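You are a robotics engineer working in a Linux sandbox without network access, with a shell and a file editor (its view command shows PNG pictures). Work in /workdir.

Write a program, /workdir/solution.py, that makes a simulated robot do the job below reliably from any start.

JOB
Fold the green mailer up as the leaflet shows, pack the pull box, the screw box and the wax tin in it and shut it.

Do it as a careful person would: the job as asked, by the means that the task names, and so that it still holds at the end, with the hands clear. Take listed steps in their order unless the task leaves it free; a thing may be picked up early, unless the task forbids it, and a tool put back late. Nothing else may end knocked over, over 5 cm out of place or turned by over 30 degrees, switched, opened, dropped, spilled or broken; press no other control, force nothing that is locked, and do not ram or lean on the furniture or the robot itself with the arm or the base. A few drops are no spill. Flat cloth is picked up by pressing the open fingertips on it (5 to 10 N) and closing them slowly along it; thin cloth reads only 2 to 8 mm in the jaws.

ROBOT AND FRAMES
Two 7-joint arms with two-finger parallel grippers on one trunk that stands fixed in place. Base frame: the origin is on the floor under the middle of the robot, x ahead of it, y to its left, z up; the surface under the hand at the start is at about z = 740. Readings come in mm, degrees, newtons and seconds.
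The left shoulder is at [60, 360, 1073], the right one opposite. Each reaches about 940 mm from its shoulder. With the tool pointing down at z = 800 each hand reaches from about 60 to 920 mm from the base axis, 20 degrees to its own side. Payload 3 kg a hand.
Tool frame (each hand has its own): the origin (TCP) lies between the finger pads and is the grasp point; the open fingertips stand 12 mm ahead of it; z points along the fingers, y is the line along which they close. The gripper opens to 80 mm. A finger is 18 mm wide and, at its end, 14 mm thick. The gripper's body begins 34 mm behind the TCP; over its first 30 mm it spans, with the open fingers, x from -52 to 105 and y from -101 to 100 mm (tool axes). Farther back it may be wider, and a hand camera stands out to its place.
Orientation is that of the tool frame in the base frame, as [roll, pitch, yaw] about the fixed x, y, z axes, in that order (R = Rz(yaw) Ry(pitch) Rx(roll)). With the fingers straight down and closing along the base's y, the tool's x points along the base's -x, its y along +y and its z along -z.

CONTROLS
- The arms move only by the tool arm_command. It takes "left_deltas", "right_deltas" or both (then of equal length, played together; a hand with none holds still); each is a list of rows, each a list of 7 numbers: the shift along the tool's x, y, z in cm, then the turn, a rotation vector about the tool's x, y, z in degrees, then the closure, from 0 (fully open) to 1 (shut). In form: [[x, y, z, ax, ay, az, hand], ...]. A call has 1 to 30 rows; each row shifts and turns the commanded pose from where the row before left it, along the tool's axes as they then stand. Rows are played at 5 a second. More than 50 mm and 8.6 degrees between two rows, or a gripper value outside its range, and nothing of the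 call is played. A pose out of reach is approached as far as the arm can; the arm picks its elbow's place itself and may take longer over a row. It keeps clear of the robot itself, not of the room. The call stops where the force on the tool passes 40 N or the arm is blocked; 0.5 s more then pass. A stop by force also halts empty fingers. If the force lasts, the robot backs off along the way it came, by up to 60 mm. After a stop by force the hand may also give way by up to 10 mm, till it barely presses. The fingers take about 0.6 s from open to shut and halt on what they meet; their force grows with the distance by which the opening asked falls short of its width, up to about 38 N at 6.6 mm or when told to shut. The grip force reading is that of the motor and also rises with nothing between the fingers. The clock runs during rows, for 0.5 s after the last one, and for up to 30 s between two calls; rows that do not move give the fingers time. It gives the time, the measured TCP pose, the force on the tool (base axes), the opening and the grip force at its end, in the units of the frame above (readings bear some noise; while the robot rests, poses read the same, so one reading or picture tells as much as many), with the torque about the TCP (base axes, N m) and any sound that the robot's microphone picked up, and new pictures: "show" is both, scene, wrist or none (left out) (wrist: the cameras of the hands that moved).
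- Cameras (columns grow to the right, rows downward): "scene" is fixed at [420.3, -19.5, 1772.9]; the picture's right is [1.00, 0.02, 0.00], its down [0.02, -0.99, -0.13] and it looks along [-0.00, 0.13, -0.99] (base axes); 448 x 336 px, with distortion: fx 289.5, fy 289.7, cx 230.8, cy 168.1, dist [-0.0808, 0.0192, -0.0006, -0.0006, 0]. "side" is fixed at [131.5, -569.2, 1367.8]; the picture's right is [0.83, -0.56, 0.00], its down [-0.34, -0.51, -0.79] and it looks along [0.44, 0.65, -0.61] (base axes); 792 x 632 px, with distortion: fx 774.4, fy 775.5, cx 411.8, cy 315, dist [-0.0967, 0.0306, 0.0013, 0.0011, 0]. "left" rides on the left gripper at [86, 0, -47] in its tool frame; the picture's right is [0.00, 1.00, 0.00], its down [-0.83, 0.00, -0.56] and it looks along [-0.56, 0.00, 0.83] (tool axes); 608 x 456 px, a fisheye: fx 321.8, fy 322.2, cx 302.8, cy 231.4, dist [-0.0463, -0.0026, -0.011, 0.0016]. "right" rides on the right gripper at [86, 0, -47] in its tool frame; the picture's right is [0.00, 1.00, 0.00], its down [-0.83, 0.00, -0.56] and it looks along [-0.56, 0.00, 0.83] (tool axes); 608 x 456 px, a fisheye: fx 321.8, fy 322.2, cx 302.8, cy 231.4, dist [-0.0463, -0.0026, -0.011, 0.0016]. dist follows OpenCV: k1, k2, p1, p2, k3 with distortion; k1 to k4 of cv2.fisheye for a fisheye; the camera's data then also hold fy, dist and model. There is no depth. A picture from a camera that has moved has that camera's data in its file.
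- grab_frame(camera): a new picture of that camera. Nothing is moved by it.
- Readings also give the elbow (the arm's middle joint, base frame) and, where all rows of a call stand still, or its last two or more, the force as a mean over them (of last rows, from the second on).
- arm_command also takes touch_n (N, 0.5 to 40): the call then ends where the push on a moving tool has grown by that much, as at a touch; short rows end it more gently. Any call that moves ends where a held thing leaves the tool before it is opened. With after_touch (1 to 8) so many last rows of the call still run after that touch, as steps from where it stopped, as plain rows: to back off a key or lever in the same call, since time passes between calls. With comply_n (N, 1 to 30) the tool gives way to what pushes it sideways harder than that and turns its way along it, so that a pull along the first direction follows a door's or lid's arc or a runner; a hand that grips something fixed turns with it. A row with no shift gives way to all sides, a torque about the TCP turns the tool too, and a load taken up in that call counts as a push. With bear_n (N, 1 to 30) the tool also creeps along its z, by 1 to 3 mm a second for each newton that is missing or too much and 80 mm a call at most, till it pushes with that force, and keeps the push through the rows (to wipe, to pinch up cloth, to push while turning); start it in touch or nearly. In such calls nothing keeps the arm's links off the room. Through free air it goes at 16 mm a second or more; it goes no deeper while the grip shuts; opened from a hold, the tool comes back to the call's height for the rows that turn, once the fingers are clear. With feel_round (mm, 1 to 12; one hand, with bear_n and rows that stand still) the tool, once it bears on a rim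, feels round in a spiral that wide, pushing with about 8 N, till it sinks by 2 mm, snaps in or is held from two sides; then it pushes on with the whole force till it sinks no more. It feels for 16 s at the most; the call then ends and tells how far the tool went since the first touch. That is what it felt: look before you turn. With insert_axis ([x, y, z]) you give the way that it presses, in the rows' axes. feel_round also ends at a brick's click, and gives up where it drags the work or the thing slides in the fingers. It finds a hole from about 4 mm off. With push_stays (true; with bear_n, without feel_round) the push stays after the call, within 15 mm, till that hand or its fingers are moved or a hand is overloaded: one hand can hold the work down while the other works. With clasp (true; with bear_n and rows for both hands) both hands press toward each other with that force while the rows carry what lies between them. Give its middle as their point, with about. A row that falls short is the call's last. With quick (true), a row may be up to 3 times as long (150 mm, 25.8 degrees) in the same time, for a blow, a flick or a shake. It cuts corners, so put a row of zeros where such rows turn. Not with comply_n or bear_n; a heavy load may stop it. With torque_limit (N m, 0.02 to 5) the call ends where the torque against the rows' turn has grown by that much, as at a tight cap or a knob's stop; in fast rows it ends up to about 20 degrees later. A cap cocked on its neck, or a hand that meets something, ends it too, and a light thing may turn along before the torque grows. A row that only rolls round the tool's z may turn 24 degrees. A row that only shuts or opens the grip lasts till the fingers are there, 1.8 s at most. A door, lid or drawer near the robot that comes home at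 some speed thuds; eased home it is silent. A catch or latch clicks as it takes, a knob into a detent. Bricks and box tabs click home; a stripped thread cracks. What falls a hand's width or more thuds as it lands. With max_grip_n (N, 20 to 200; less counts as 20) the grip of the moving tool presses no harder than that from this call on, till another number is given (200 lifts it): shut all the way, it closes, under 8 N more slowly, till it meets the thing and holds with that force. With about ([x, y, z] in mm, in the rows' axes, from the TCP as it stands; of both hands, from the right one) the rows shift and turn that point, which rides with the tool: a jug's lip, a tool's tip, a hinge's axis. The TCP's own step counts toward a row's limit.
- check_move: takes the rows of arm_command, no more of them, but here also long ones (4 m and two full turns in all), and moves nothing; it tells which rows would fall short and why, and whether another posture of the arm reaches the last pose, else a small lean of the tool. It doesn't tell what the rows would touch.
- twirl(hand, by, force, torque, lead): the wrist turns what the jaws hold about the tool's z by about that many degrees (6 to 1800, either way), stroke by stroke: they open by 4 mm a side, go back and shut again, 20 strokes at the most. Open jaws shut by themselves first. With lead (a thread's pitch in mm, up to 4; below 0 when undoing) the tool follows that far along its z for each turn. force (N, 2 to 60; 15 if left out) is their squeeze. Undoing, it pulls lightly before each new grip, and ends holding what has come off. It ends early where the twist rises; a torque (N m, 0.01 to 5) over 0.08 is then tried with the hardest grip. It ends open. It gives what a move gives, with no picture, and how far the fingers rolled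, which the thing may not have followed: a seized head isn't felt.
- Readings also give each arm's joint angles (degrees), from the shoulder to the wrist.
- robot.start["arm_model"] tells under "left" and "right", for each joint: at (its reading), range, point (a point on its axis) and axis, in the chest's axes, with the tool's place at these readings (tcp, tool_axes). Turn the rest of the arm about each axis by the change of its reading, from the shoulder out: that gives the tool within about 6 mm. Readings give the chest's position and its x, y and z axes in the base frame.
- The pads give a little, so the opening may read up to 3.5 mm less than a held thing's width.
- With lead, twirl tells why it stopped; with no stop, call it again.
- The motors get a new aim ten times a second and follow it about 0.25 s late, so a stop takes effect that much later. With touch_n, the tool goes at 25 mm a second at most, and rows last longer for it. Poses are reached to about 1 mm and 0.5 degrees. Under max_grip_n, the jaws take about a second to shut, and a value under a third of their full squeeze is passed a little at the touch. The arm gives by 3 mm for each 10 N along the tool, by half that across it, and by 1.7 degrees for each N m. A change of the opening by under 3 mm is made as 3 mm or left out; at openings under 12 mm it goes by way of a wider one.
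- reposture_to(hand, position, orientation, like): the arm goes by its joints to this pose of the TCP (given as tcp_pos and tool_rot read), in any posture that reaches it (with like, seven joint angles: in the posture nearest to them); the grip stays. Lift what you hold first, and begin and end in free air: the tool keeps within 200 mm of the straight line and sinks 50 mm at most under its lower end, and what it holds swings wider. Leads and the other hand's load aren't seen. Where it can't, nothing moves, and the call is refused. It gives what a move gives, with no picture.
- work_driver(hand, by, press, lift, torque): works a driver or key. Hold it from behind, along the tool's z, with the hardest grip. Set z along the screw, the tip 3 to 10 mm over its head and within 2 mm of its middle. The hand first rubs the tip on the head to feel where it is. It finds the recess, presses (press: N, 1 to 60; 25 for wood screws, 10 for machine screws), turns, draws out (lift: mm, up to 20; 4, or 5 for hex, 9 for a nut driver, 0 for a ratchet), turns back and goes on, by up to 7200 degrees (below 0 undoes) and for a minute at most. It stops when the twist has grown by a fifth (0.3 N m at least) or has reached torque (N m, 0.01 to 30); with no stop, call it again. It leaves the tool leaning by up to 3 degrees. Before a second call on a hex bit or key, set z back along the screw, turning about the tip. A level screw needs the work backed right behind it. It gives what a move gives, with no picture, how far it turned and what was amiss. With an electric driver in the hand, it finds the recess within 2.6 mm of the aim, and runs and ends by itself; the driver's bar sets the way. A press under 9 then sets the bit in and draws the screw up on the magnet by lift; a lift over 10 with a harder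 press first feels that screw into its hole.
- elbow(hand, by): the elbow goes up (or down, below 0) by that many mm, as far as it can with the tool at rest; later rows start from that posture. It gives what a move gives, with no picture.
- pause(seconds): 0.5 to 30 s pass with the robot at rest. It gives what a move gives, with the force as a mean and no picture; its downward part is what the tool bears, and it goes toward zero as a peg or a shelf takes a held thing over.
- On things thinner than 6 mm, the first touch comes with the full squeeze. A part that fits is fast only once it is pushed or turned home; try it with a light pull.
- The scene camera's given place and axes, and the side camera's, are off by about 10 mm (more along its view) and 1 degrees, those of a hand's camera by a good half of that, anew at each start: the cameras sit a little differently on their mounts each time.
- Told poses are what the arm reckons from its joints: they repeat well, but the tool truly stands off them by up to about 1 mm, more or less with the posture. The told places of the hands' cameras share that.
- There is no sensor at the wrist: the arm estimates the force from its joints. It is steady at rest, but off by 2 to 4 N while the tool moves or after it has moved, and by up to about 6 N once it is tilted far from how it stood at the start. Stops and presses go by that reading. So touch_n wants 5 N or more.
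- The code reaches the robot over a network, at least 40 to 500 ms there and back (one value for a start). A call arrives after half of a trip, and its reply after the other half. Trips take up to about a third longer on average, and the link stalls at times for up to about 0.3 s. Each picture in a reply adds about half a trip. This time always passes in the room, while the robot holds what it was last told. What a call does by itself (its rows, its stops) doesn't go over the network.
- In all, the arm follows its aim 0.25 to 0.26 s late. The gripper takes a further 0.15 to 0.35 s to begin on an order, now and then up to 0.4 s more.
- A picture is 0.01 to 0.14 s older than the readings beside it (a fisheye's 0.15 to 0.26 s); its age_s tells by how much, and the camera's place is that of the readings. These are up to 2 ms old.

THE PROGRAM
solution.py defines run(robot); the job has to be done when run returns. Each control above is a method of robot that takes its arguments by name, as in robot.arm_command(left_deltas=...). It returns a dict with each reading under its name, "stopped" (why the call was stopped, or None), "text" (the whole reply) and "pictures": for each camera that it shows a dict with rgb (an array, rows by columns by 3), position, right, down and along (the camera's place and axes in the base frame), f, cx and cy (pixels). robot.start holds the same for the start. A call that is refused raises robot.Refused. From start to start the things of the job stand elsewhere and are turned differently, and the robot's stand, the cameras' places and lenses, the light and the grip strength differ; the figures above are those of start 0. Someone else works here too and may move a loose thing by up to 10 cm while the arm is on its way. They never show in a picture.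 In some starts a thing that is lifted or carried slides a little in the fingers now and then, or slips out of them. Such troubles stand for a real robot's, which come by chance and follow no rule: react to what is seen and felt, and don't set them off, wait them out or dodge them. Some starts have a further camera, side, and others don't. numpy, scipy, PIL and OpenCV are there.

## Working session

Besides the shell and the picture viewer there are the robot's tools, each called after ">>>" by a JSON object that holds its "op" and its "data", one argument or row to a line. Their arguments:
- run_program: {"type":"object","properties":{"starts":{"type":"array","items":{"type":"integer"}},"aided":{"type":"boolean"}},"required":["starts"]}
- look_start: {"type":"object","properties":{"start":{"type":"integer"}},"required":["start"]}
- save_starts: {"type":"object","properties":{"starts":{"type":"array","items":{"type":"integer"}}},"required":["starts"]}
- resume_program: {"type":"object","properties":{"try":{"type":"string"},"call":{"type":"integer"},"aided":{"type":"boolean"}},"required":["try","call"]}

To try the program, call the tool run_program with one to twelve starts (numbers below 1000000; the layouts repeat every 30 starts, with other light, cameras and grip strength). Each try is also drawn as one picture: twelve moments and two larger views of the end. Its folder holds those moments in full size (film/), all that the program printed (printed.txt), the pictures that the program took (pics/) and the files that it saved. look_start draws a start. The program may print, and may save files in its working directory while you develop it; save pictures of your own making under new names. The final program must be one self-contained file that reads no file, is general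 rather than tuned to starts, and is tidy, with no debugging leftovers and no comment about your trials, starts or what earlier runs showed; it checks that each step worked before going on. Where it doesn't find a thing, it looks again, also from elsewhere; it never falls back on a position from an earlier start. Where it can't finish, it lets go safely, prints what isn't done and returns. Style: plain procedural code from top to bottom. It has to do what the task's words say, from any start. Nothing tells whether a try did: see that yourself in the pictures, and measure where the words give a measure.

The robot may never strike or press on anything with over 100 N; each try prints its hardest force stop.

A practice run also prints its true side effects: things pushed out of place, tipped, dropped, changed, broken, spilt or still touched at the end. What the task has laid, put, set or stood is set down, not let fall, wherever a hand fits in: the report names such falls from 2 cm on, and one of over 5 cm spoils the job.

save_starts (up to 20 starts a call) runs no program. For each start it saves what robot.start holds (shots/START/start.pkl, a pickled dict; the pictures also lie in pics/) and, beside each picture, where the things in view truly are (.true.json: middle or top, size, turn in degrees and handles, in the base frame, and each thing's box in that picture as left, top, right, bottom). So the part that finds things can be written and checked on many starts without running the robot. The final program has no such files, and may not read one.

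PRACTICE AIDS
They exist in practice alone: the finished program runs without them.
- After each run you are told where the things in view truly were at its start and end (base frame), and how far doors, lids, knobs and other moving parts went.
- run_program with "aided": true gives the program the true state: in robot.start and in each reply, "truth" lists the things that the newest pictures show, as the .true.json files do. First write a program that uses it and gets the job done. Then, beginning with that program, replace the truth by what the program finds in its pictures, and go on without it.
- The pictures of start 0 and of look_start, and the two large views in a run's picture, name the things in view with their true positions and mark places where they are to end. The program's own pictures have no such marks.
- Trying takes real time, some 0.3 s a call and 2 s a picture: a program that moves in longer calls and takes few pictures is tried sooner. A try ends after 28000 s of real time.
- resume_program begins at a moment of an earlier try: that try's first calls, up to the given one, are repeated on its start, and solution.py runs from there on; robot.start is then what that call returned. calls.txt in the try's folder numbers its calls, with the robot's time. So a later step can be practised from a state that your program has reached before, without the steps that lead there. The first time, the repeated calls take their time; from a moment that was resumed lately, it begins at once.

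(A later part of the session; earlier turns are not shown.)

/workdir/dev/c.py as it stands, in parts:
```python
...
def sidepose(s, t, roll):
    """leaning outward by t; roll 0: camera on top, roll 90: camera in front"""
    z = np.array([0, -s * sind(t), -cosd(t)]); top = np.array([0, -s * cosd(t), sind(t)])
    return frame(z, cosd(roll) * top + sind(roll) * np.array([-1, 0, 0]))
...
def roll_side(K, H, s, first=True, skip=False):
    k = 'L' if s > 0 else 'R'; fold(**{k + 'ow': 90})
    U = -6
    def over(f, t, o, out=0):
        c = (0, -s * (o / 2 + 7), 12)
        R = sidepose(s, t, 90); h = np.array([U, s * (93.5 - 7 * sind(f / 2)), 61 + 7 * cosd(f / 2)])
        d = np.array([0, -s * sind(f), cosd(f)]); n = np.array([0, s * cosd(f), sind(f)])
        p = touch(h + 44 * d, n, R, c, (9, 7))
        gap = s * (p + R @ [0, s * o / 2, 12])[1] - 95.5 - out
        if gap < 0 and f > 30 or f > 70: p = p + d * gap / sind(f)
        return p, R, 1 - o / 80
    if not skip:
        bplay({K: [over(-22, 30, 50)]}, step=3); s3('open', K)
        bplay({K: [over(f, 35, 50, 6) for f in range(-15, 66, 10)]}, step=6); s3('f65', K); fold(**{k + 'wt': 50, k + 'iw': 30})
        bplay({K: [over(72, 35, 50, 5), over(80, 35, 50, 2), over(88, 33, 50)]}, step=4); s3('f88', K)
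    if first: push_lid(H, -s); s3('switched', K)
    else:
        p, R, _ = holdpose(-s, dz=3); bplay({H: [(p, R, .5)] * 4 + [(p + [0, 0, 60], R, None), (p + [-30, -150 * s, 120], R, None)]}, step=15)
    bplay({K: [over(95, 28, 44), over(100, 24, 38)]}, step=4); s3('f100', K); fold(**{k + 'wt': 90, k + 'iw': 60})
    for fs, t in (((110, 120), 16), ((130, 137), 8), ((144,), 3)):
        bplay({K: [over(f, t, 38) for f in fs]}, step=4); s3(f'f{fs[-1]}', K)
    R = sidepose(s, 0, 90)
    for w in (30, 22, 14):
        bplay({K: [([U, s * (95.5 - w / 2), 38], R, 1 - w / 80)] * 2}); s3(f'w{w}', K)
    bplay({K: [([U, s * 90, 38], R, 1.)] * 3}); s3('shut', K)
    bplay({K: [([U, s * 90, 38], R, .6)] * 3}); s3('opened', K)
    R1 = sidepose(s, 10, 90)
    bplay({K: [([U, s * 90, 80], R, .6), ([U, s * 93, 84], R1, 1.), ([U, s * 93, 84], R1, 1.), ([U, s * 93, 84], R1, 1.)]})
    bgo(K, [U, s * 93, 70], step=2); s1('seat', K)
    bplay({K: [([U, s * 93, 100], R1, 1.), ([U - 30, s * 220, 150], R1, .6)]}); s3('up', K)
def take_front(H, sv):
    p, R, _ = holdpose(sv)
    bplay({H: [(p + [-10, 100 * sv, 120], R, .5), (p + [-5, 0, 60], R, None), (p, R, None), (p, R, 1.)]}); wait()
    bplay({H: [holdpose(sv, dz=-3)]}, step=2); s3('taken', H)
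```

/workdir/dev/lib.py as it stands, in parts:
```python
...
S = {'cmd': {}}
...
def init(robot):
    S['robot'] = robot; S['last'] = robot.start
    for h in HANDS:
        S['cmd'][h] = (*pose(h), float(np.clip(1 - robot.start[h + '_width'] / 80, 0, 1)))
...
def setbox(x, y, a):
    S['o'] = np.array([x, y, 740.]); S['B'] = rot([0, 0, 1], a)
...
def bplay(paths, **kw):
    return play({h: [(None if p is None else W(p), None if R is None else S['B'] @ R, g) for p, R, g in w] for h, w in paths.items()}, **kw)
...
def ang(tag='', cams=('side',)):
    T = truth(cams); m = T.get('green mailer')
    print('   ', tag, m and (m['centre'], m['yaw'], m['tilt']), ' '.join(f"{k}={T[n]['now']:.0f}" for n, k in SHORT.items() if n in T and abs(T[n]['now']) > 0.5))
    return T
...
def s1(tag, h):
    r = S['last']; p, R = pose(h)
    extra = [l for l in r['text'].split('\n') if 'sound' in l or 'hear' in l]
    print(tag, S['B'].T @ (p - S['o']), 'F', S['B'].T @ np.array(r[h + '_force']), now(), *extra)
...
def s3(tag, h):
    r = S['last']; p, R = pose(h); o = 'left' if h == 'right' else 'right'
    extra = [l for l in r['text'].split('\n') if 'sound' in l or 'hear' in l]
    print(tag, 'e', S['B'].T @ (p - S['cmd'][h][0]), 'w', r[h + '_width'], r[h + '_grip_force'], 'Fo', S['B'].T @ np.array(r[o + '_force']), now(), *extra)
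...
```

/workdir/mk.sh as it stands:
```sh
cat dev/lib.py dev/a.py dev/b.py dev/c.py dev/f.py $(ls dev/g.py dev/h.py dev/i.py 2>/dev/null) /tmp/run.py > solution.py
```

>>> {"op": "resume_program", "data": {
  "try": "031_start2",
  "call": 125,
  "aided": true
}}

```text
start 2: the program ran to its end; ended at 452 s after 14 calls; force stops 1, the hardest at 40 N; side effects: none; picture: runs/032_start2/film.png
truly, at the start (base frame, mm): green mailer middle [380.0, 88.0, 741.0], turned -95.0 degrees; pull box middle [494.0, 335.0, 753.0], turned -100.0 degrees; green mailer inside top [384.0, 88.0, 743.0], turned -95.0 degrees; screw box middle [386.0, -291.0, 748.0], turned -98.0 degrees; wax tin middle [480.0, -307.0, 749.0], turned -96.0 degrees; green mailer left lid wing middle [560.0, 176.0, 741.0], turned to 0.0 degrees (shut 90.0, open 0.0); green mailer left back ear middle [474.0, 195.0, 741.0], turned to 0.0 degrees (shut 90.0, open 0.0); green mailer left inner wall middle [396.0, 276.0, 741.0], turned to 0.0 degrees (shut 90.0, open 0.0); green mailer left wall top middle [394.0, 244.0, 741.0], turned to 0.0 degrees (shut 90.0, open 0.0); green mailer left outer wall middle [391.0, 211.0, 741.0], turned to -0.0 degrees (shut 90.0, open 0.0); green mailer lid middle [550.0, 73.0, 741.0], turned to -0.0 degrees (shut 90.0, open 0.0); green mailer back wall middle [466.0, 81.0, 741.0], turned to -0.0 degrees (shut 90.0, open 0.0); green mailer tuck flap middle [630.0, 66.0, 741.0], turned to -0.0 degrees (shut 90.0, open 0.0); green mailer left front ear middle [306.0, 210.0, 741.0], turned to -0.0 degrees (shut 90.0, open 0.0); green mailer right lid wing middle [541.0, -30.0, 741.0], turned to 0.0 degrees (shut 90.0, open 0.0); mailer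 leaflet middle [824.0, 32.0, 873.0], turned -97.0 degrees
truly, at the end (base frame, mm): green mailer middle [420.0, -31.0, 741.0], turned -91.0 degrees; pull box middle [499.0, 333.0, 753.0], turned -96.0 degrees; green mailer inside top [424.0, -31.0, 743.0], turned -91.0 degrees; screw box middle [386.0, -279.0, 748.0], turned -98.0 degrees; wax tin middle [480.0, -307.0, 749.0], turned -96.0 degrees; green mailer right lid wing middle [475.0, -135.0, 856.0], turned to 0.2 degrees (shut 90.0, open 0.0); green mailer right wall top middle [419.0, -121.0, 802.0], turned to 69.8 degrees (shut 90.0, open 0.0); green mailer right outer wall middle [419.0, -124.0, 771.0], turned to 89.7 degrees (shut 90.0, open 0.0); green mailer right front ear middle [387.0, -120.0, 770.0], turned to 89.5 degrees (shut 90.0, open 0.0); green mailer right inner wall middle [419.0, -116.0, 774.0], turned to 106.9 degrees (shut 90.0, open 0.0); green mailer right back ear middle [450.0, -121.0, 770.0], turned to 89.5 degrees (shut 90.0, open 0.0); green mailer left lid wing middle [478.0, 72.0, 856.0], turned to 0.1 degrees (shut 90.0, open 0.0); green mailer left wall top middle [422.0, 60.0, 801.0], turned to 81.7 degrees (shut 90.0, open 0.0); green mailer lid middle [477.0, -32.0, 855.0], turned to -0.1 degrees (shut 90.0, open 0.0); green mailer tuck flap middle [476.0, -32.0, 936.0], turned to 0.7 degrees (shut 90.0, open 0.0); green mailer left outer wall middle [422.0, 63.0, 771.0], turned to 89.6 degrees (shut 90.0, open 0.0)
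truly, parts that move: green mailer left lid wing turns from 90 (shut) to 0 (open) degrees: 0 at the start, 0 to 0.1 on the way, 0.1 at the end; green mailer left back ear turns from 90 (shut) to 0 (open) degrees: 0 at the start, 0 to 89.5 on the way, 89.5 at the end; green mailer left inner wall turns from 90 (shut) to 0 (open) degrees: 0 at the start, 0 to 97.7 on the way, 97.6 at the end; green mailer left wall top turns from 90 (shut) to 0 (open) degrees: 0 at the start, 0 to 81.7 on the way, 81.7 at the end; green mailer left outer wall turns from 90 (shut) to 0 (open) degrees: -0 at the start, -0 to 89.6 on the way, 89.6 at the end; green mailer lid turns from 90 (shut) to 0 (open) degrees: -0 at the start, -0.1 to -0 on the way, -0.1 at the end; green mailer back wall turns from 90 (shut) to 0 (open) degrees: -0 at the start, -0 to 91 on the way, 90.2 at the end; green mailer tuck flap turns from 90 (shut) to 0 (open) degrees: -0 at the start, -0 to 0.8 on the way, 0.7 at the end
f100 e [ 0.2  0.8 -0.2] w 38.4 0.0 Fo [ 2.   0.5 -0.3] ([425.0, 4.0, 741.0], -90.0, 0) FW=89.8 BW=90.2 Rfe=89.3 Rbe=89.3 Row=86.5 Rwt=86.5 Riw=8.7
f120 e [0.7 0.3 1.1] w 38.4 0.4 Fo [1.2 0.7 0.4] ([425.0, 4.0, 741.0], -90.0, 0) FW=89.8 BW=90.2 Rfe=89.4 Rbe=89.4 Row=88.7 Rwt=98.3 Riw=15.1
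f137 e [0.3 1.8 0.1] w 38.5 0.6 Fo [ 1.6 -0.6  0.1] ([426.0, 4.0, 741.0], -90.0, 0) FW=89.8 BW=90.2 Rfe=89.4 Rbe=89.4 Row=88.4 Rwt=98.4 Riw=36.7
f144 e [0.6 0.7 0.1] w 38.4 0.6 Fo [ 1.6 -0.5  0.1] ([426.0, 3.0, 741.0], -90.0, 0) FW=89.8 BW=90.2 Rfe=89.4 Rbe=89.4 Row=88.6 Rwt=98.1 Riw=45.3
w30 e [ 0.1  0.1 -0.9] w 29.5 2.1 Fo [ 1.7 -0.6  0.1] ([426.0, 0.0, 742.0], -90.0, 0) FW=89.8 BW=90.2 Rfe=89.4 Rbe=89.4 Row=88.8 Rwt=98.1 Riw=53.5
w22 e [ 0.4  0.3 -0.3] w 21.7 7.0 Fo [ 1.7 -0.6  0.1] ([426.0, 0.0, 742.0], -90.0, 0) FW=89.8 BW=90.2 Rfe=89.5 Rbe=89.5 Row=89.0 Rwt=96.1 Riw=64.9
w14 e [0.7 0.5 0.3] w 18.1 20.5 Fo [ 1.8 -0.8  0.2] ([427.0, -3.0, 742.0], -91.0, 0) FW=89.8 BW=90.2 Rfe=89.6 Rbe=89.6 Row=90.0 Rwt=82.3 Riw=83.3
shut e [-0.2  0.8  0.9] w 9.1 33.6 Fo [ 1.7 -0.9  0.2] ([426.0, 1.0, 742.0], -90.0, 0) FW=89.8 BW=90.2 Rfe=89.6 Rbe=89.6 Row=89.9 Rwt=71.5 Riw=108.6
opened e [-0.6  1.   1.2] w 32.1 0.3 Fo [ 1.7 -0.8  0.2] ([425.0, -5.0, 741.0], -90.0, 0) FW=89.8 BW=90.2 Rfe=89.4 Rbe=89.4 Row=87.7 Rwt=70.5 Riw=82.7
seat [ -6.  -92.1  69.7] F [ 2.6 -1.5 -0.5] ([426.0, 2.0, 776.0], -90.0, 7) FW=89.8 BW=90.2 Rfe=89.5 Rbe=89.5 Row=89.7 Rwt=69.8 Riw=106.9
up e [-0.7  0.6 -0.4] w 32.1 0.1 Fo [ 1.2  0.5 -0.9] ([420.0, -31.0, 741.0], -91.0, 0) Rfe=89.5 Rbe=89.5 Row=89.7 Rwt=69.8 Riw=106.9
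     ([420.0, -31.0, 741.0], -91.0, 0) TF=1 Lfe=90 Lwt=82 Rfe=90 Rbe=90 Row=90 Rwt=70 Riw=107
```

```bash
cd /workdir; python3 - <<'E'
s=open('dev/c.py').read()
a=s.index("    R = sidepose(s, 0, 90)\n"); b=s.index("def take_front")
s=s[:a]+'''    seat(K, s, U)
def seat(K, s, U):
    R = sidepose(s, 0, 90)
    for w, z in ((30, 34), (24, 29), (24, 25.5)):
        bplay({K: [([U, s * (95.5 - w / 2), z], R, 1 - w / 80)] * 2}, step=2); s1(f'w{w}', K)
    bplay({K: [([U, s * 87, 25.5], R, 1 - 16 / 80)] * 2}); s1('w16', K)
    bplay({K: [([U, s * 90, 25.5], R, 1.)] * 3}); s1('shut', K)
    bplay({K: [([U, s * 90, 25.5], R, .6)] * 3}); s1('opened', K)
    bplay({K: [([U, s * 90, 90], R, .6), ([U - 30, s * 220, 150], R, .6)]}); s3('up', K)
'''+s[b:]
open('dev/c.py','w').write(s)
E
cat > /tmp/run.py <<'E'
def run(robot):
    init(robot); setbox(424, 0, -.4); S['r'] = 45; S['quiet'] = ('Lfe', 'Lbe', 'Low', 'Lwt', 'Liw')
    seat('right', -1, -6)
    if 'Mock' not in str(robot): ang()
E
sh mk.sh
```

```text
(no output)
```

>>> {"op": "resume_program", "data": {
  "try": "032_start2",
  "call": 130,
  "aided": true
}}

```text
start 2: the program ran to its end; ended at 451 s after 8 calls; force stops 0; side effects: none; picture: runs/033_start2/film.png
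truly, at the start (base frame, mm): green mailer middle [380.0, 88.0, 741.0], turned -95.0 degrees; pull box middle [494.0, 335.0, 753.0], turned -100.0 degrees; green mailer inside top [384.0, 88.0, 743.0], turned -95.0 degrees; screw box middle [386.0, -291.0, 748.0], turned -98.0 degrees; wax tin middle [480.0, -307.0, 749.0], turned -96.0 degrees; green mailer left lid wing middle [560.0, 176.0, 741.0], turned to 0.0 degrees (shut 90.0, open 0.0); green mailer left back ear middle [474.0, 195.0, 741.0], turned to 0.0 degrees (shut 90.0, open 0.0); green mailer left inner wall middle [396.0, 276.0, 741.0], turned to 0.0 degrees (shut 90.0, open 0.0); green mailer left wall top middle [394.0, 244.0, 741.0], turned to 0.0 degrees (shut 90.0, open 0.0); green mailer left outer wall middle [391.0, 211.0, 741.0], turned to -0.0 degrees (shut 90.0, open 0.0); green mailer lid middle [550.0, 73.0, 741.0], turned to -0.0 degrees (shut 90.0, open 0.0); green mailer back wall middle [466.0, 81.0, 741.0], turned to -0.0 degrees (shut 90.0, open 0.0); green mailer tuck flap middle [630.0, 66.0, 741.0], turned to -0.0 degrees (shut 90.0, open 0.0); green mailer left front ear middle [306.0, 210.0, 741.0], turned to -0.0 degrees (shut 90.0, open 0.0); green mailer right lid wing middle [541.0, -30.0, 741.0], turned to 0.0 degrees (shut 90.0, open 0.0); mailer leaflet middle [824.0, 32.0, 873.0], turned -97.0 degrees
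truly, at the end (base frame, mm): green mailer middle [425.0, 2.0, 741.0], turned -90.0 degrees; pull box middle [499.0, 333.0, 753.0], turned -96.0 degrees; green mailer inside top [429.0, 2.0, 743.0], turned -90.0 degrees; screw box middle [386.0, -279.0, 748.0], turned -98.0 degrees; wax tin middle [480.0, -307.0, 749.0], turned -96.0 degrees; green mailer right lid wing middle [481.0, -102.0, 856.0], turned to 0.2 degrees (shut 90.0, open 0.0); green mailer right wall top middle [425.0, -88.0, 801.0], turned to 81.2 degrees (shut 90.0, open 0.0); green mailer right front ear middle [393.0, -88.0, 770.0], turned to 89.5 degrees (shut 90.0, open 0.0); green mailer right outer wall middle [425.0, -92.0, 771.0], turned to 89.6 degrees (shut 90.0, open 0.0); green mailer right inner wall middle [425.0, -85.0, 773.0], turned to 98.0 degrees (shut 90.0, open 0.0); green mailer left wall top middle [426.0, 92.0, 801.0], turned to 81.7 degrees (shut 90.0, open 0.0); green mailer left lid wing middle [482.0, 105.0, 856.0], turned to 0.1 degrees (shut 90.0, open 0.0); green mailer right back ear middle [456.0, -88.0, 770.0], turned to 89.5 degrees (shut 90.0, open 0.0); green mailer left outer wall middle [426.0, 95.0, 771.0], turned to 89.6 degrees (shut 90.0, open 0.0); green mailer left inner wall middle [426.0, 88.0, 772.0], turned to 97.6 degrees (shut 90.0, open 0.0); green mailer left back ear middle [457.0, 92.0, 770.0], turned to 89.5 degrees (shut 90.0, open 0.0)
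truly, parts that move: green mailer left lid wing turns from 90 (shut) to 0 (open) degrees: 0 at the start, 0 to 0.1 on the way, 0.1 at the end; green mailer left back ear turns from 90 (shut) to 0 (open) degrees: 0 at the start, 0 to 89.5 on the way, 89.5 at the end; green mailer left inner wall turns from 90 (shut) to 0 (open) degrees: 0 at the start, 0 to 97.6 on the way, 97.6 at the end; green mailer left wall top turns from 90 (shut) to 0 (open) degrees: 0 at the start, 0 to 81.7 on the way, 81.7 at the end; green mailer left outer wall turns from 90 (shut) to 0 (open) degrees: -0 at the start, -0 to 89.6 on the way, 89.6 at the end; green mailer lid turns from 90 (shut) to 0 (open) degrees: -0 at the start, -0.1 to -0 on the way, -0.1 at the end; green mailer back wall turns from 90 (shut) to 0 (open) degrees: -0 at the start, -0 to 90.2 on the way, 90.2 at the end; green mailer tuck flap turns from 90 (shut) to 0 (open) degrees: -0 at the start, -0 to 0.7 on the way, 0.7 at the end
w30 [ -5.9 -80.4  34.2] F [1.2 0.  1.8] ([426.0, 0.0, 741.0], -90.0, 0) FW=89.8 BW=90.2 Rfe=89.4 Rbe=89.4 Row=88.9 Rwt=98.1 Riw=55.3
w24 [ -6.5 -80.9  33. ] F [-1.2  1.5 14.4] ([426.0, 3.0, 741.0], -90.0, 0) FW=89.8 BW=90.2 Rfe=89.5 Rbe=89.5 Row=89.0 Rwt=97.4 Riw=63.2
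w24 [ -6.2 -80.7  31.9] F [-2.2  1.  19.3] ([426.0, 3.0, 741.0], -90.0, 0) FW=89.8 BW=90.2 Rfe=89.5 Rbe=89.5 Row=89.0 Rwt=97.3 Riw=63.4
w16 [ -6.  -84.4  31.6] F [ 0.8  2.4 16.1] ([426.0, 0.0, 741.0], -90.0, 0) FW=89.8 BW=90.2 Rfe=89.5 Rbe=89.5 Row=89.4 Rwt=87.1 Riw=77.1
  TEXT heard: click, click
shut [ -5.9 -88.5  28.8] F [ 4.5  1.5 11.1] ([426.0, 2.0, 742.0], -90.0, 0) FW=89.8 BW=90.2 Rfe=89.5 Rbe=89.5 Row=89.7 Rwt=81.0 Riw=99.4 heard: click, click
opened [ -6.3 -88.4  28.8] F [2.6 2.1 0.2] ([425.0, 2.0, 741.0], -90.0, 0) FW=89.8 BW=90.2 Rfe=89.5 Rbe=89.5 Row=89.6 Rwt=81.2 Riw=98.0
up e [ 0.4  1.1 -0.6] w 32.1 0.0 Fo [ 0.7  1.4 -0.4] ([425.0, 2.0, 741.0], -90.0, 0) Rfe=89.5 Rbe=89.5 Row=89.6 Rwt=81.2 Riw=98.0
     ([425.0, 2.0, 741.0], -90.0, 0) Low=90 Lwt=82 Liw=98 Rfe=90 Rbe=90 Row=90 Rwt=81 Riw=98
```

```bash
cd /workdir; ls; ls dev; cat mk.sh; cat dev/lib.py; tail -3 runs/033_start2/calls.txt
```

```text
dev
mk.sh
pics
runs
shots
solution.py
start0
view
a.py
b.py
c.py
cam.py
crop.py
f.py
geo.py
lib.py
lib0.py
mock.py
cat dev/lib.py dev/a.py dev/b.py dev/c.py dev/f.py $(ls dev/g.py dev/h.py dev/i.py 2>/dev/null) /tmp/run.py > solution.py
import numpy as np, cv2, json, pickle
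from scipy.spatial.transform import Rotation as Rot
np.set_printoptions(precision=1, suppress=True, linewidth=200)
S = {'cmd': {}}
HANDS = ('left', 'right')
def rpy2R(r): return Rot.from_euler('xyz', r, degrees=True).as_matrix()
def unit(v):
    v = np.asarray(v, float); return v / np.linalg.norm(v)
def frame(z, x):
    z = unit(z); x = np.asarray(x, float); x = unit(x - z * (x @ z))
    return np.column_stack([x, np.cross(z, x), z])
def rot(axis, deg): return Rot.from_rotvec(unit(axis) * np.radians(deg)).as_matrix()
def sind(a): return np.sin(np.radians(a))
def cosd(a): return np.cos(np.radians(a))
def init(robot):
    S['robot'] = robot; S['last'] = robot.start
    for h in HANDS:
        S['cmd'][h] = (*pose(h), float(np.clip(1 - robot.start[h + '_width'] / 80, 0, 1)))
def pose(h):
    r = S['last']; return np.array(r[h + '_tcp_pos'], float), rpy2R(r[h + '_tool_rot'])
def sync(h): S['cmd'][h] = (*pose(h), S['cmd'][h][2])
def play(paths, step=30, astep=7, **kw):
    """paths: {hand: [(p,R,g),...]} base frame, equal lengths"""
    rows = {h: [] for h in paths}
    cur = {h: S['cmd'][h] for h in paths}
    for k in range(len(next(iter(paths.values())))):
        n = 1; seg = {}
        for h in paths:
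            p0, R0, g0 = cur[h]; p, R, g = paths[h][k]
            p = p0 if p is None else np.asarray(p, float); R = R0 if R is None else R; g = g0 if g is None else g
            rv = Rot.from_matrix(R0.T @ R).as_rotvec()
            n = int(max(n, np.ceil(np.linalg.norm(p - p0) / step), np.ceil(np.degrees(np.linalg.norm(rv)) / astep)))
            seg[h] = (p - p0, rv, R0, g); cur[h] = (p, R, g)
        for h, (d, rv, Rc, g) in seg.items():
            for i in range(n):
                rows[h].append([float(v) for v in (*(Rc.T @ d / n / 10), *np.degrees(rv / n), g)])
                Rc = Rc @ Rot.from_rotvec(rv / n).as_matrix()
    N = len(next(iter(rows.values())))
    for i in range(0, N, 30):
        r = S['last'] = S['robot'].arm_command(**{h + '_deltas': rows[h][i:i + 30] for h in rows}, **kw)
        odd = [l for l in r['text'].split('\n') if not l.startswith(('left_', 'right_', 'time_s', 'chest', 'truth', 'left joints', 'right joints', 'stops so far')) and l.strip()]
        if odd and S.get('odd', 1): print('  TEXT', ' '.join(odd)[:300])
        if r['stopped']: break
    if r['stopped'] and 'held thing left' in r['stopped']:
        for h in HANDS: sync(h)
        return play({h: [cur[h]] for h in paths}, step, astep, **kw)
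    for h in paths: S['cmd'][h] = cur[h]
    if r['stopped'] or 'bear_n' in kw or 'comply_n' in kw:
        if r['stopped']: print('  stopped:', r['stopped'])
        for h in (HANDS if r['stopped'] else paths): sync(h)
    return r
def go(h, p=None, R=None, g=None, **kw): return play({h: [(p, R, g)]}, **kw)
def wait(t=0.5):
    S['last'] = S['robot'].pause(seconds=t); return S['last']
# box frame
def truth(cams=('side',)):
    T = {}
    for c in cams:
        r = S['robot'].grab_frame(camera=c)
        for t in r.get('truth') or []: T[t['name'].replace('green mailer ', '')] = t
    return T
def setbox(x, y, a):
    S['o'] = np.array([x, y, 740.]); S['B'] = rot([0, 0, 1], a)
def W(p): return S['o'] + S['B'] @ np.asarray(p, float)
def bplay(paths, **kw):
    return play({h: [(None if p is None else W(p), None if R is None else S['B'] @ R, g) for p, R, g in w] for h, w in paths.items()}, **kw)
def bgo(h, p=None, R=None, g=None, **kw): return bplay({h: [(p, R, g)]}, **kw)
def tip(pt, R, local=(0, 0, 12)):
    return np.asarray(pt, float) - R @ np.asarray(local, float)
def st(tag, hands=HANDS):
    r = S['last']; s = f"{tag} t={r['time_s']}"
    for h in hands:
        p, R = pose(h)
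        s += f" | {h[0]} {S['B'].T @ (p - S['o'])} e{S['B'].T @ (p - S['cmd'][h][0])} F{S['B'].T @ np.array(r[h + '_force'])}"
    extra = [l for l in r['text'].split('\n') if 'sound' in l or 'hear' in l]
    print(s, *extra)
SHORT = {'front wall': 'FW', 'back wall': 'BW', 'lid': 'LID', 'tuck flap': 'TF'}
for s_ in ('left', 'right'):
    for n_, k_ in (('front ear', 'fe'), ('back ear', 'be'), ('outer wall', 'ow'), ('wall top', 'wt'), ('inner wall', 'iw'), ('lid wing', 'wg')):
        SHORT[f'{s_} {n_}'] = s_[0].upper() + k_
def ang(tag='', cams=('side',)):
    T = truth(cams); m = T.get('green mailer')
    print('   ', tag, m and (m['centre'], m['yaw'], m['tilt']), ' '.join(f"{k}={T[n]['now']:.0f}" for n, k in SHORT.items() if n in T and abs(T[n]['now']) > 0.5))
    return T
def lean(head, b, side=0):
    """tool x heading (deg, box frame); fingertip swung toward tool +x by b, toward tool +y by side"""
    R = frame([0, 0, -1], [cosd(head), sind(head), 0])
    return R @ rot([0, 1, 0], b) @ rot([1, 0, 0], -side)
def now():
    T = {t['name'].replace('green mailer ', ''): t for t in S['last'].get('truth') or []}; m = T.get('green mailer')
    return f"{m and (m['centre'], m['yaw'], m['tilt'])} " + ' '.join(f"{k}={T[n]['now']:.1f}" for n, k in SHORT.items() if n in T and abs(T[n]['now']) > 0.9 and k not in S.get('quiet', ()))
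def s1(tag, h):
    r = S['last']; p, R = pose(h)
    extra = [l for l in r['text'].split('\n') if 'sound' in l or 'hear' in l]
    print(tag, S['B'].T @ (p - S['o']), 'F', S['B'].T @ np.array(r[h + '_force']), now(), *extra)
def s2(tag, h):
    r = S['last']; p, R = pose(h)
    extra = [l for l in r['text'].split('\n') if 'sound' in l or 'hear' in l]
    print(tag, 'e', S['B'].T @ (p - S['cmd'][h][0]), 'F', S['B'].T @ np.array(r[h + '_force']), 'w', r[h + '_width'], r[h + '_grip_force'], now(), *extra)
UP = np.array([0, 0, 1.])
def angle_of(k):
    for t in S['last'].get('truth') or []:
        if SHORT.get(t['name'].replace('green mailer ', '')) == k: return t['now']
def rebox(cams=('side',)):
    T = truth(cams); m = T['green mailer']; c = m['centre']
    a = m['yaw'] + 90
    for n, sg in (('left outer wall', 1), ('right outer wall', -1)):
        pass
    setbox(c[0], c[1], a); print('   box', c, a, ' '.join(f"{k}={T[n]['now']:.0f}" for n, k in SHORT.items() if n in T and abs(T[n]['now']) > 0.5))
    return T

def s3(tag, h):
    r = S['last']; p, R = pose(h); o = 'left' if h == 'right' else 'right'
    extra = [l for l in r['text'].split('\n') if 'sound' in l or 'hear' in l]
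    print(tag, 'e', S['B'].T @ (p - S['cmd'][h][0]), 'w', r[h + '_width'], r[h + '_grip_force'], 'Fo', S['B'].T @ np.array(r[o + '_force']), now(), *extra)
def camlook(campos, target, down):
    campos = np.array(campos, float); a = unit(np.array(target, float) - campos)
    d = np.array(down, float); d = unit(d - a * (d @ a))
    R = Rot.from_matrix(np.column_stack([np.cross(d, a), d, a]) @ np.column_stack([[0, 1, 0], [-.829, 0, -.559], [-.559, 0, .829]]).T).as_matrix()
    return campos - R @ np.array([86, 0, -47.]), R
def snap(cam, name):
    r = S['robot'].grab_frame(camera=cam)
    if 'pictures' in r: pickle.dump((r['pictures'][cam], r.get('truth')), open(name + '.pkl', 'wb'))
136 447.8 s arm_command
137 450.9 s arm_command
138 451.0 s grab_frame
```

```bash
cd /workdir; cat dev/a.py dev/f.py dev/b.py dev/c.py; cat /tmp/run.py
```

```text
T = (-9, 0, 12)
def RW(a, sv): return frame([cosd(a), 0, -sind(a)], [0, sv, 0])
def stage_a(H, L, sv):
    RH = lean(180, 42); V = 62 * sv; VH = 45 * sv
    s = np.sign(RW(90, sv)[:, 1] @ [-1, 0, 0]); w0 = 76; A = (0, s * w0 / 2, 12); RR = RW(87.5, sv)
    bplay({H: [(tip([78, VH, 120], RH, T), RH, 0.1), (tip([78, VH, 10], RH, T), RH, None)],
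           L: [(tip([-124, V, 150], RR, A), RR, 1 - w0 / 80), (tip([-124, V, 10], RR, A), RR, None)]})
    bgo(H, tip([78, VH, -2], RH, T), step=1.5)
    I = 6.3
    def at(a, i, dz=0):
        r = 171 - i
        return tip([56.5 - r * cosd(a), V, .6 + r * sind(a) + 6 * min(a / 12, 1) * cosd(a) + dz], RR, A) + [6 * min(a / 12, 1) * sind(a), 0, 0], RR, None
    bplay({L: [at(0, -6, .7), at(0, I, .7)]}, step=2); s3('push', L)
    bplay({L: [at(0, I, -3)]}, step=1.5)
    bplay({L: [at(b, I - b / 60) for b in range(1, 44, 3)]}, step=4); s3('lift', L)
    wait(5)
    bplay({L: [at(b, I - b / 60) for b in range(40, 27, -3)] + [at(20, 3), at(14, 2), at(14, -25)]}, step=6); s3('off', L)
    a = angle_of('BW') or 0
    if a < 8: return False
    w1 = 40; A1 = (0, s * w1 / 2, 0)
    def fork(a, r=171, ra=45): return tip([56.5 - r * cosd(a), V, 1.5 + r * sind(a)], RW(ra, sv), A1), RW(ra, sv), 1 - w1 / 80
    bplay({L: [fork(a - 3, 200), fork(a - 3, 168)] + [fork(b, 168, max(45, b)) for b in range(20, 51, 5)]}, step=15); s3('fork', L)
    def grip(a, r=159, g=None): return np.array([56.5 - r * cosd(a), V, 1.5 + r * sind(a)]), RW(a, sv), g
    bplay({L: [grip(55), grip(55, g=1.)]}, step=10); wait(); s3('grip', L)
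    bplay({H: [(tip([78, VH, 15], RH, T), RH, None)]}, step=3)
    bplay({H: [(tip([150, VH, 90], RH, T), RH, None), (tip([200, -150 * sv, 150], RH, T), RH, None)]})
    setbox(420, 0, 0)
    bplay({L: [grip(55)]}, step=15); s3('moved', L)
    RS = lean(180 - 90 * sv, 42)
    bplay({H: [(tip([180, -45 * sv, 100], RS, T), RS, .17), (tip([180, -45 * sv, 10], RS, T), RS, None)]}); bgo(H, tip([180, -45 * sv, -1.5], RS, T), step=1.5); s1('hold', H)
    bplay({L: [grip(b, 158.5) for b in range(60, 106, 5)]}, step=15); s3('105', L)
    bplay({H: [(tip([180, -45 * sv, 15], RS, T), RS, None)]}, step=3)
    bplay({H: [(tip([200, -300 * sv, 150], RS, T), RS, None)]}); s3('free', L)
    for a0, a1 in ((110, 125), (130, 135), (140, 145)):
        bplay({L: [grip(b, 158.5) for b in range(a0, a1 + 1, 5)]}, step=15); s3(f'{a1}', L); print(S['B'].T @ np.array(S['last'][L + '_force']))
    wait(25); s3('dwell', L)
    bplay({L: [grip(b, 159.5) for b in range(140, 84, -5)]}, step=15); s3('85', L)
    def fold(b, a, dz=0):
        hinge = np.array([56.5 - 113 * cosd(b), V, 1.5 + 113 * sind(b) + dz])
        return hinge + 46 * np.array([-cosd(a), 0, sind(a)]), RW(a, sv), None
    bplay({L: [grip(b, 159.5) for b in range(80, 54, -5)]}, step=15); s3('55', L)
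    bplay({L: [fold(b, 55) for b in range(50, -1, -5)]}, step=15); s3('flat', L)
    bplay({L: [fold(0, 90, -1)]}, step=5, astep=3); s3('F90', L); ang()
    return True
def set_front(H, L, sv):
    """L grips the front wall on side sv; H presses the base; L overbends the wall and takes it again"""
    RH = lean(180, 7); ph = np.array([11, -88 * sv, 13.])
    S['skip'] = ('FW', 'base', 'Low', 'Row')
    bplay({H: [(ph + [0, -60 * sv, 150], RH, 0.), (ph + [0, 0, 100], RH, 0.), (ph + [0, 0, 10], RH, 0.)]}); bgo(H, ph + [0, 0, -3.5], step=1.5); s1('hold', H)
    p, R, _ = holdpose(sv, dz=3)
    bplay({L: [(p, R, .5)] * 3 + [(p + [-15, 0, 0], R, None), (p + [-35, 0, 30], R, None)]}, step=10); s3('let go', L); fold(FW=48)
    RR = lean(180, -28); V = 42 * sv; g = 1 - 50 / 80
    def at(a, r=46): return touch([-56.5 - r * cosd(a), V, 1.5 + r * sind(a)], [-sind(a), 0, -cosd(a)], RR), RR, None
    bplay({L: [([-150, 130 * sv, 120], R, g), ([-150, 130 * sv, 120], RR, g), ([-150, V, 60], RR, g), at(32)]}); s3('front', L)
    bplay({L: [at(a) for a in range(40, 121, 10)]}, step=10); s3('120', L)
    for a in (135, 145, 152, 158):
        bplay({L: [at(a)]}, step=4); s1(a, L)
    wait(20); s1('dwell', L); fold(FW=85)
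    bplay({L: [at(a) for a in range(150, 59, -10)] + [([-150, V, 60], RR, g)]}, step=10); s3('back', L)
    bplay({L: [([-150, 130 * sv, 120], RR, g), ([-150, 130 * sv, 120], R, g), (p + [-3, 0, 40], R, g), (p + [-3, 0, -8], R, g)]}); s3('over', L)
    p, R, _ = holdpose(sv, r=49)
    bplay({L: [(p, R, g), (p, R, 1.)]}); wait(); s3('grip', L)
    bplay({H: [(ph + [0, 0, 10], RH, 0.)]}, step=3)
    bplay({H: [(ph + [0, 0, 100], RH, 0.), (ph + [-40, -120 * sv, 150], RH, 0.)]}); s3('off', L)
def touch(P, n, R, c=(0, 0, 12), half=(9, 14)):
    """TCP place at which the fingertip face centred on c just touches the plane through P with normal n."""
    n = np.asarray(n, float); m = R.T @ n
    return np.asarray(P, float) + n * (1.5 + half[0] * abs(m[0]) + half[1] * abs(m[1])) - R @ np.asarray(c, float)
def fold(**k): S.setdefault('fold', {}).update(k)
def ears(K, s):
    k = 'L' if s > 0 else 'R'
    S['skip'] = (k + 'be', k + 'fe', 'FW')
    w = 36; c = (0, -s * (w / 2 + 7), 12)
    RF = lean(180, 0, -22 * s)
    def fe(e, r=42, w=42): return touch([-56.5 + r * sind(e), s * (90 + r * cosd(e)), w], [-cosd(e), s * sind(e), 0], RF, c, (9, 7)), RF, None
    bplay({K: [(tip([0, s * 200, 150], RF, c), RF, 1 - w / 80), (tip([-105, s * 135, 90], RF, c), RF, None), fe(-55)]}); s3('fe-15', K)
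    bplay({K: [fe(e) for e in range(-45, 91, 15)]}, step=10); s3('fe90', K)
    bplay({K: [fe(e) for e in range(100, 146, 9)]}, step=10); s3('fe145', K); wait(20); fold(**{k + 'fe': 85})
    bplay({K: [fe(e) for e in range(135, 59, -15)] + [(tip([-20, s * 160, 80], RF, c), RF, None)]}, step=15); s3('released', K)
    RS = lean(180 + 90 * s, 65)
    def be(e, r, w, R, **kw): return touch([56.5 - r * sind(e), s * (90 + r * cosd(e)), w], [cosd(e), s * sind(e), 0], R, **kw), R, None
    bplay({K: [(tip([0, s * 200, 120], RF), RF, 1.), (tip([100, s * 200, 60], RS), RS, 1.), (tip([100, s * 180, 36], RS), RS, 1.), (tip([100, s * 133, 36], RS), RS, 1.)]}, step=25); s3('behind', K)
    bplay({K: [(tip([60, s * 133, 36], RS), RS, 1.)]}, step=10); s3('be0', K)
    bplay({K: [be(e, 44, 36, RS) for e in range(20, 51, 10)]}, step=10); s3('be50', K)
    bplay({K: [be(e, 44, 36, RS) for e in range(60, 91, 10)]}, step=10); s3('be90', K); fold(**{k + 'be': 45})
    bplay({K: [be(e, 44, 36, RS) for e in (70, 50)] + [(tip([40, s * 170, 45], RS), RS, None)]}, step=15); s3('released', K)
    RB = lean(180, -26, -15 * s)
    bplay({K: [(tip([0, s * 220, 120], RS), RS, None), (tip([-10, s * 170, 90], RB, c), RB, 1 - w / 80), (tip([35, s * 148, 36], RB, c), RB, None)]}); s3('again', K)
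    bplay({K: [be(e, 44, 36, RB, c=c, half=(9, 7)) for e in range(50, 101, 10)]}, step=10); s3('be100', K)
    bplay({K: [be(e, 44, 36, RB, c=c, half=(9, 7)) for e in range(110, 147, 9)]}, step=10); s3('be150', K); wait(20); fold(**{k + 'be': 85})
    bplay({K: [be(e, 44, 36, RB, c=c, half=(9, 7)) for e in range(135, 59, -15)] + [(tip([10, s * 180, 100], RB, c), RB, None)]}, step=15); s3('released', K)
def holdpose(sv, tilt=0, a=90, dz=0, V=64, r=None):
    r = r or S.get('r', 54)
    p = np.array([-56.5 - r * cosd(a), V * sv, 1.5 + r * sind(a) + dz]); o = np.array([56.5, 0, 0]); Q = rot([0, 1, 0], tilt)
    return o + Q @ (p - o), Q @ RW(a, sv), None
def sidepose(s, t, roll):
    """leaning outward by t; roll 0: camera on top, roll 90: camera in front"""
    z = np.array([0, -s * sind(t), -cosd(t)]); top = np.array([0, -s * cosd(t), sind(t)])
    return frame(z, cosd(roll) * top + sind(roll) * np.array([-1, 0, 0]))
def raise_side(K, H, s):
    k = 'L' if s > 0 else 'R'
    S['skip'] = (k + 'ow', k + 'iw', k + 'wt', 'FW')
    R0 = sidepose(s, 46, 0); U = -32
    def at(a, R, u=U, r=108, **kw): return touch([u, s * (93.5 + r * cosd(a)), 1.5 + r * sind(a)], [0, s * sind(a), -cosd(a)], R, **kw), R, None
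    low = tip([U, s * 232, 2], R0, (-9, 0, 12))
    bplay({K: [(low + [0, 0, 100], R0, 1.), (low, R0, 1.)], H: [holdpose(-s, 0), holdpose(-s, 18)]}); s3('tilted', K)
    bplay({K: [(low + [0, -s * 15, 0], R0, 1.), (low + [0, -s * 20, 10], R0, 1.), at(22, R0, r=112)], H: [holdpose(-s, 18), holdpose(-s, 18), holdpose(-s, 12)]}, step=5); s3('under', K)
    bplay({K: [at(30, R0, r=110), at(35, R0)], H: [holdpose(-s, 0, dz=2), holdpose(-s, 0, dz=-1)]}, step=5); s3('35', K)
    bplay({K: [at(a, sidepose(s, 46 - 16 * f, 90 * f), U * (1 - .8 * f)) for a, f in zip(np.linspace(40, 80, 9), np.linspace(0, 1, 9))]}, step=10); s3('80', K)
def push_lid(H, sv):
    p, R, _ = holdpose(sv, dz=3); g = 1 - 60 / 80
    bplay({H: [(p, R, g)] * 4 + [(p + [0, 0, 60], R, None)]}, step=10); s3('let go', H)
    bplay({H: [([-20, 60 * sv, 250], R, None), ([122, 50 * sv, 250], R, None), ([122, 50 * sv, 202], R, None)]}); s3('behind', H)
    bplay({H: [([80, 50 * sv, 210], R, None), ([18, 50 * sv, 212], R, None)]}, step=8); s3('pushed', H); fold(BW=90)
def roll_side(K, H, s, first=True, skip=False):
    k = 'L' if s > 0 else 'R'; fold(**{k + 'ow': 90})
    U = -6
    def over(f, t, o, out=0):
        c = (0, -s * (o / 2 + 7), 12)
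        R = sidepose(s, t, 90); h = np.array([U, s * (93.5 - 7 * sind(f / 2)), 61 + 7 * cosd(f / 2)])
        d = np.array([0, -s * sind(f), cosd(f)]); n = np.array([0, s * cosd(f), sind(f)])
        p = touch(h + 44 * d, n, R, c, (9, 7))
        gap = s * (p + R @ [0, s * o / 2, 12])[1] - 95.5 - out
        if gap < 0 and f > 30 or f > 70: p = p + d * gap / sind(f)
        return p, R, 1 - o / 80
    if not skip:
        bplay({K: [over(-22, 30, 50)]}, step=3); s3('open', K)
        bplay({K: [over(f, 35, 50, 6) for f in range(-15, 66, 10)]}, step=6); s3('f65', K); fold(**{k + 'wt': 50, k + 'iw': 30})
        bplay({K: [over(72, 35, 50, 5), over(80, 35, 50, 2), over(88, 33, 50)]}, step=4); s3('f88', K)
    if first: push_lid(H, -s); s3('switched', K)
    else:
        p, R, _ = holdpose(-s, dz=3); bplay({H: [(p, R, .5)] * 4 + [(p + [0, 0, 60], R, None), (p + [-30, -150 * s, 120], R, None)]}, step=15)
    bplay({K: [over(95, 28, 44), over(100, 24, 38)]}, step=4); s3('f100', K); fold(**{k + 'wt': 90, k + 'iw': 60})
    for fs, t in (((110, 120), 16), ((130, 137), 8), ((144,), 3)):
        bplay({K: [over(f, t, 38) for f in fs]}, step=4); s3(f'f{fs[-1]}', K)
    seat(K, s, U)
def seat(K, s, U):
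    R = sidepose(s, 0, 90)
    for w, z in ((30, 34), (24, 29), (24, 25.5)):
        bplay({K: [([U, s * (95.5 - w / 2), z], R, 1 - w / 80)] * 2}, step=2); s1(f'w{w}', K)
    bplay({K: [([U, s * 87, 25.5], R, 1 - 16 / 80)] * 2}); s1('w16', K)
    bplay({K: [([U, s * 90, 25.5], R, 1.)] * 3}); s1('shut', K)
    bplay({K: [([U, s * 90, 25.5], R, .6)] * 3}); s1('opened', K)
    bplay({K: [([U, s * 90, 90], R, .6), ([U - 30, s * 220, 150], R, .6)]}); s3('up', K)
def take_front(H, sv):
    p, R, _ = holdpose(sv)
    bplay({H: [(p + [-10, 100 * sv, 120], R, .5), (p + [-5, 0, 60], R, None), (p, R, None), (p, R, 1.)]}); wait()
    bplay({H: [holdpose(sv, dz=-3)]}, step=2); s3('taken', H)
def run(robot):
    init(robot); setbox(424, 0, -.4); S['r'] = 45; S['quiet'] = ('Lfe', 'Lbe', 'Low', 'Lwt', 'Liw')
    seat('right', -1, -6)
    if 'Mock' not in str(robot): ang()
```

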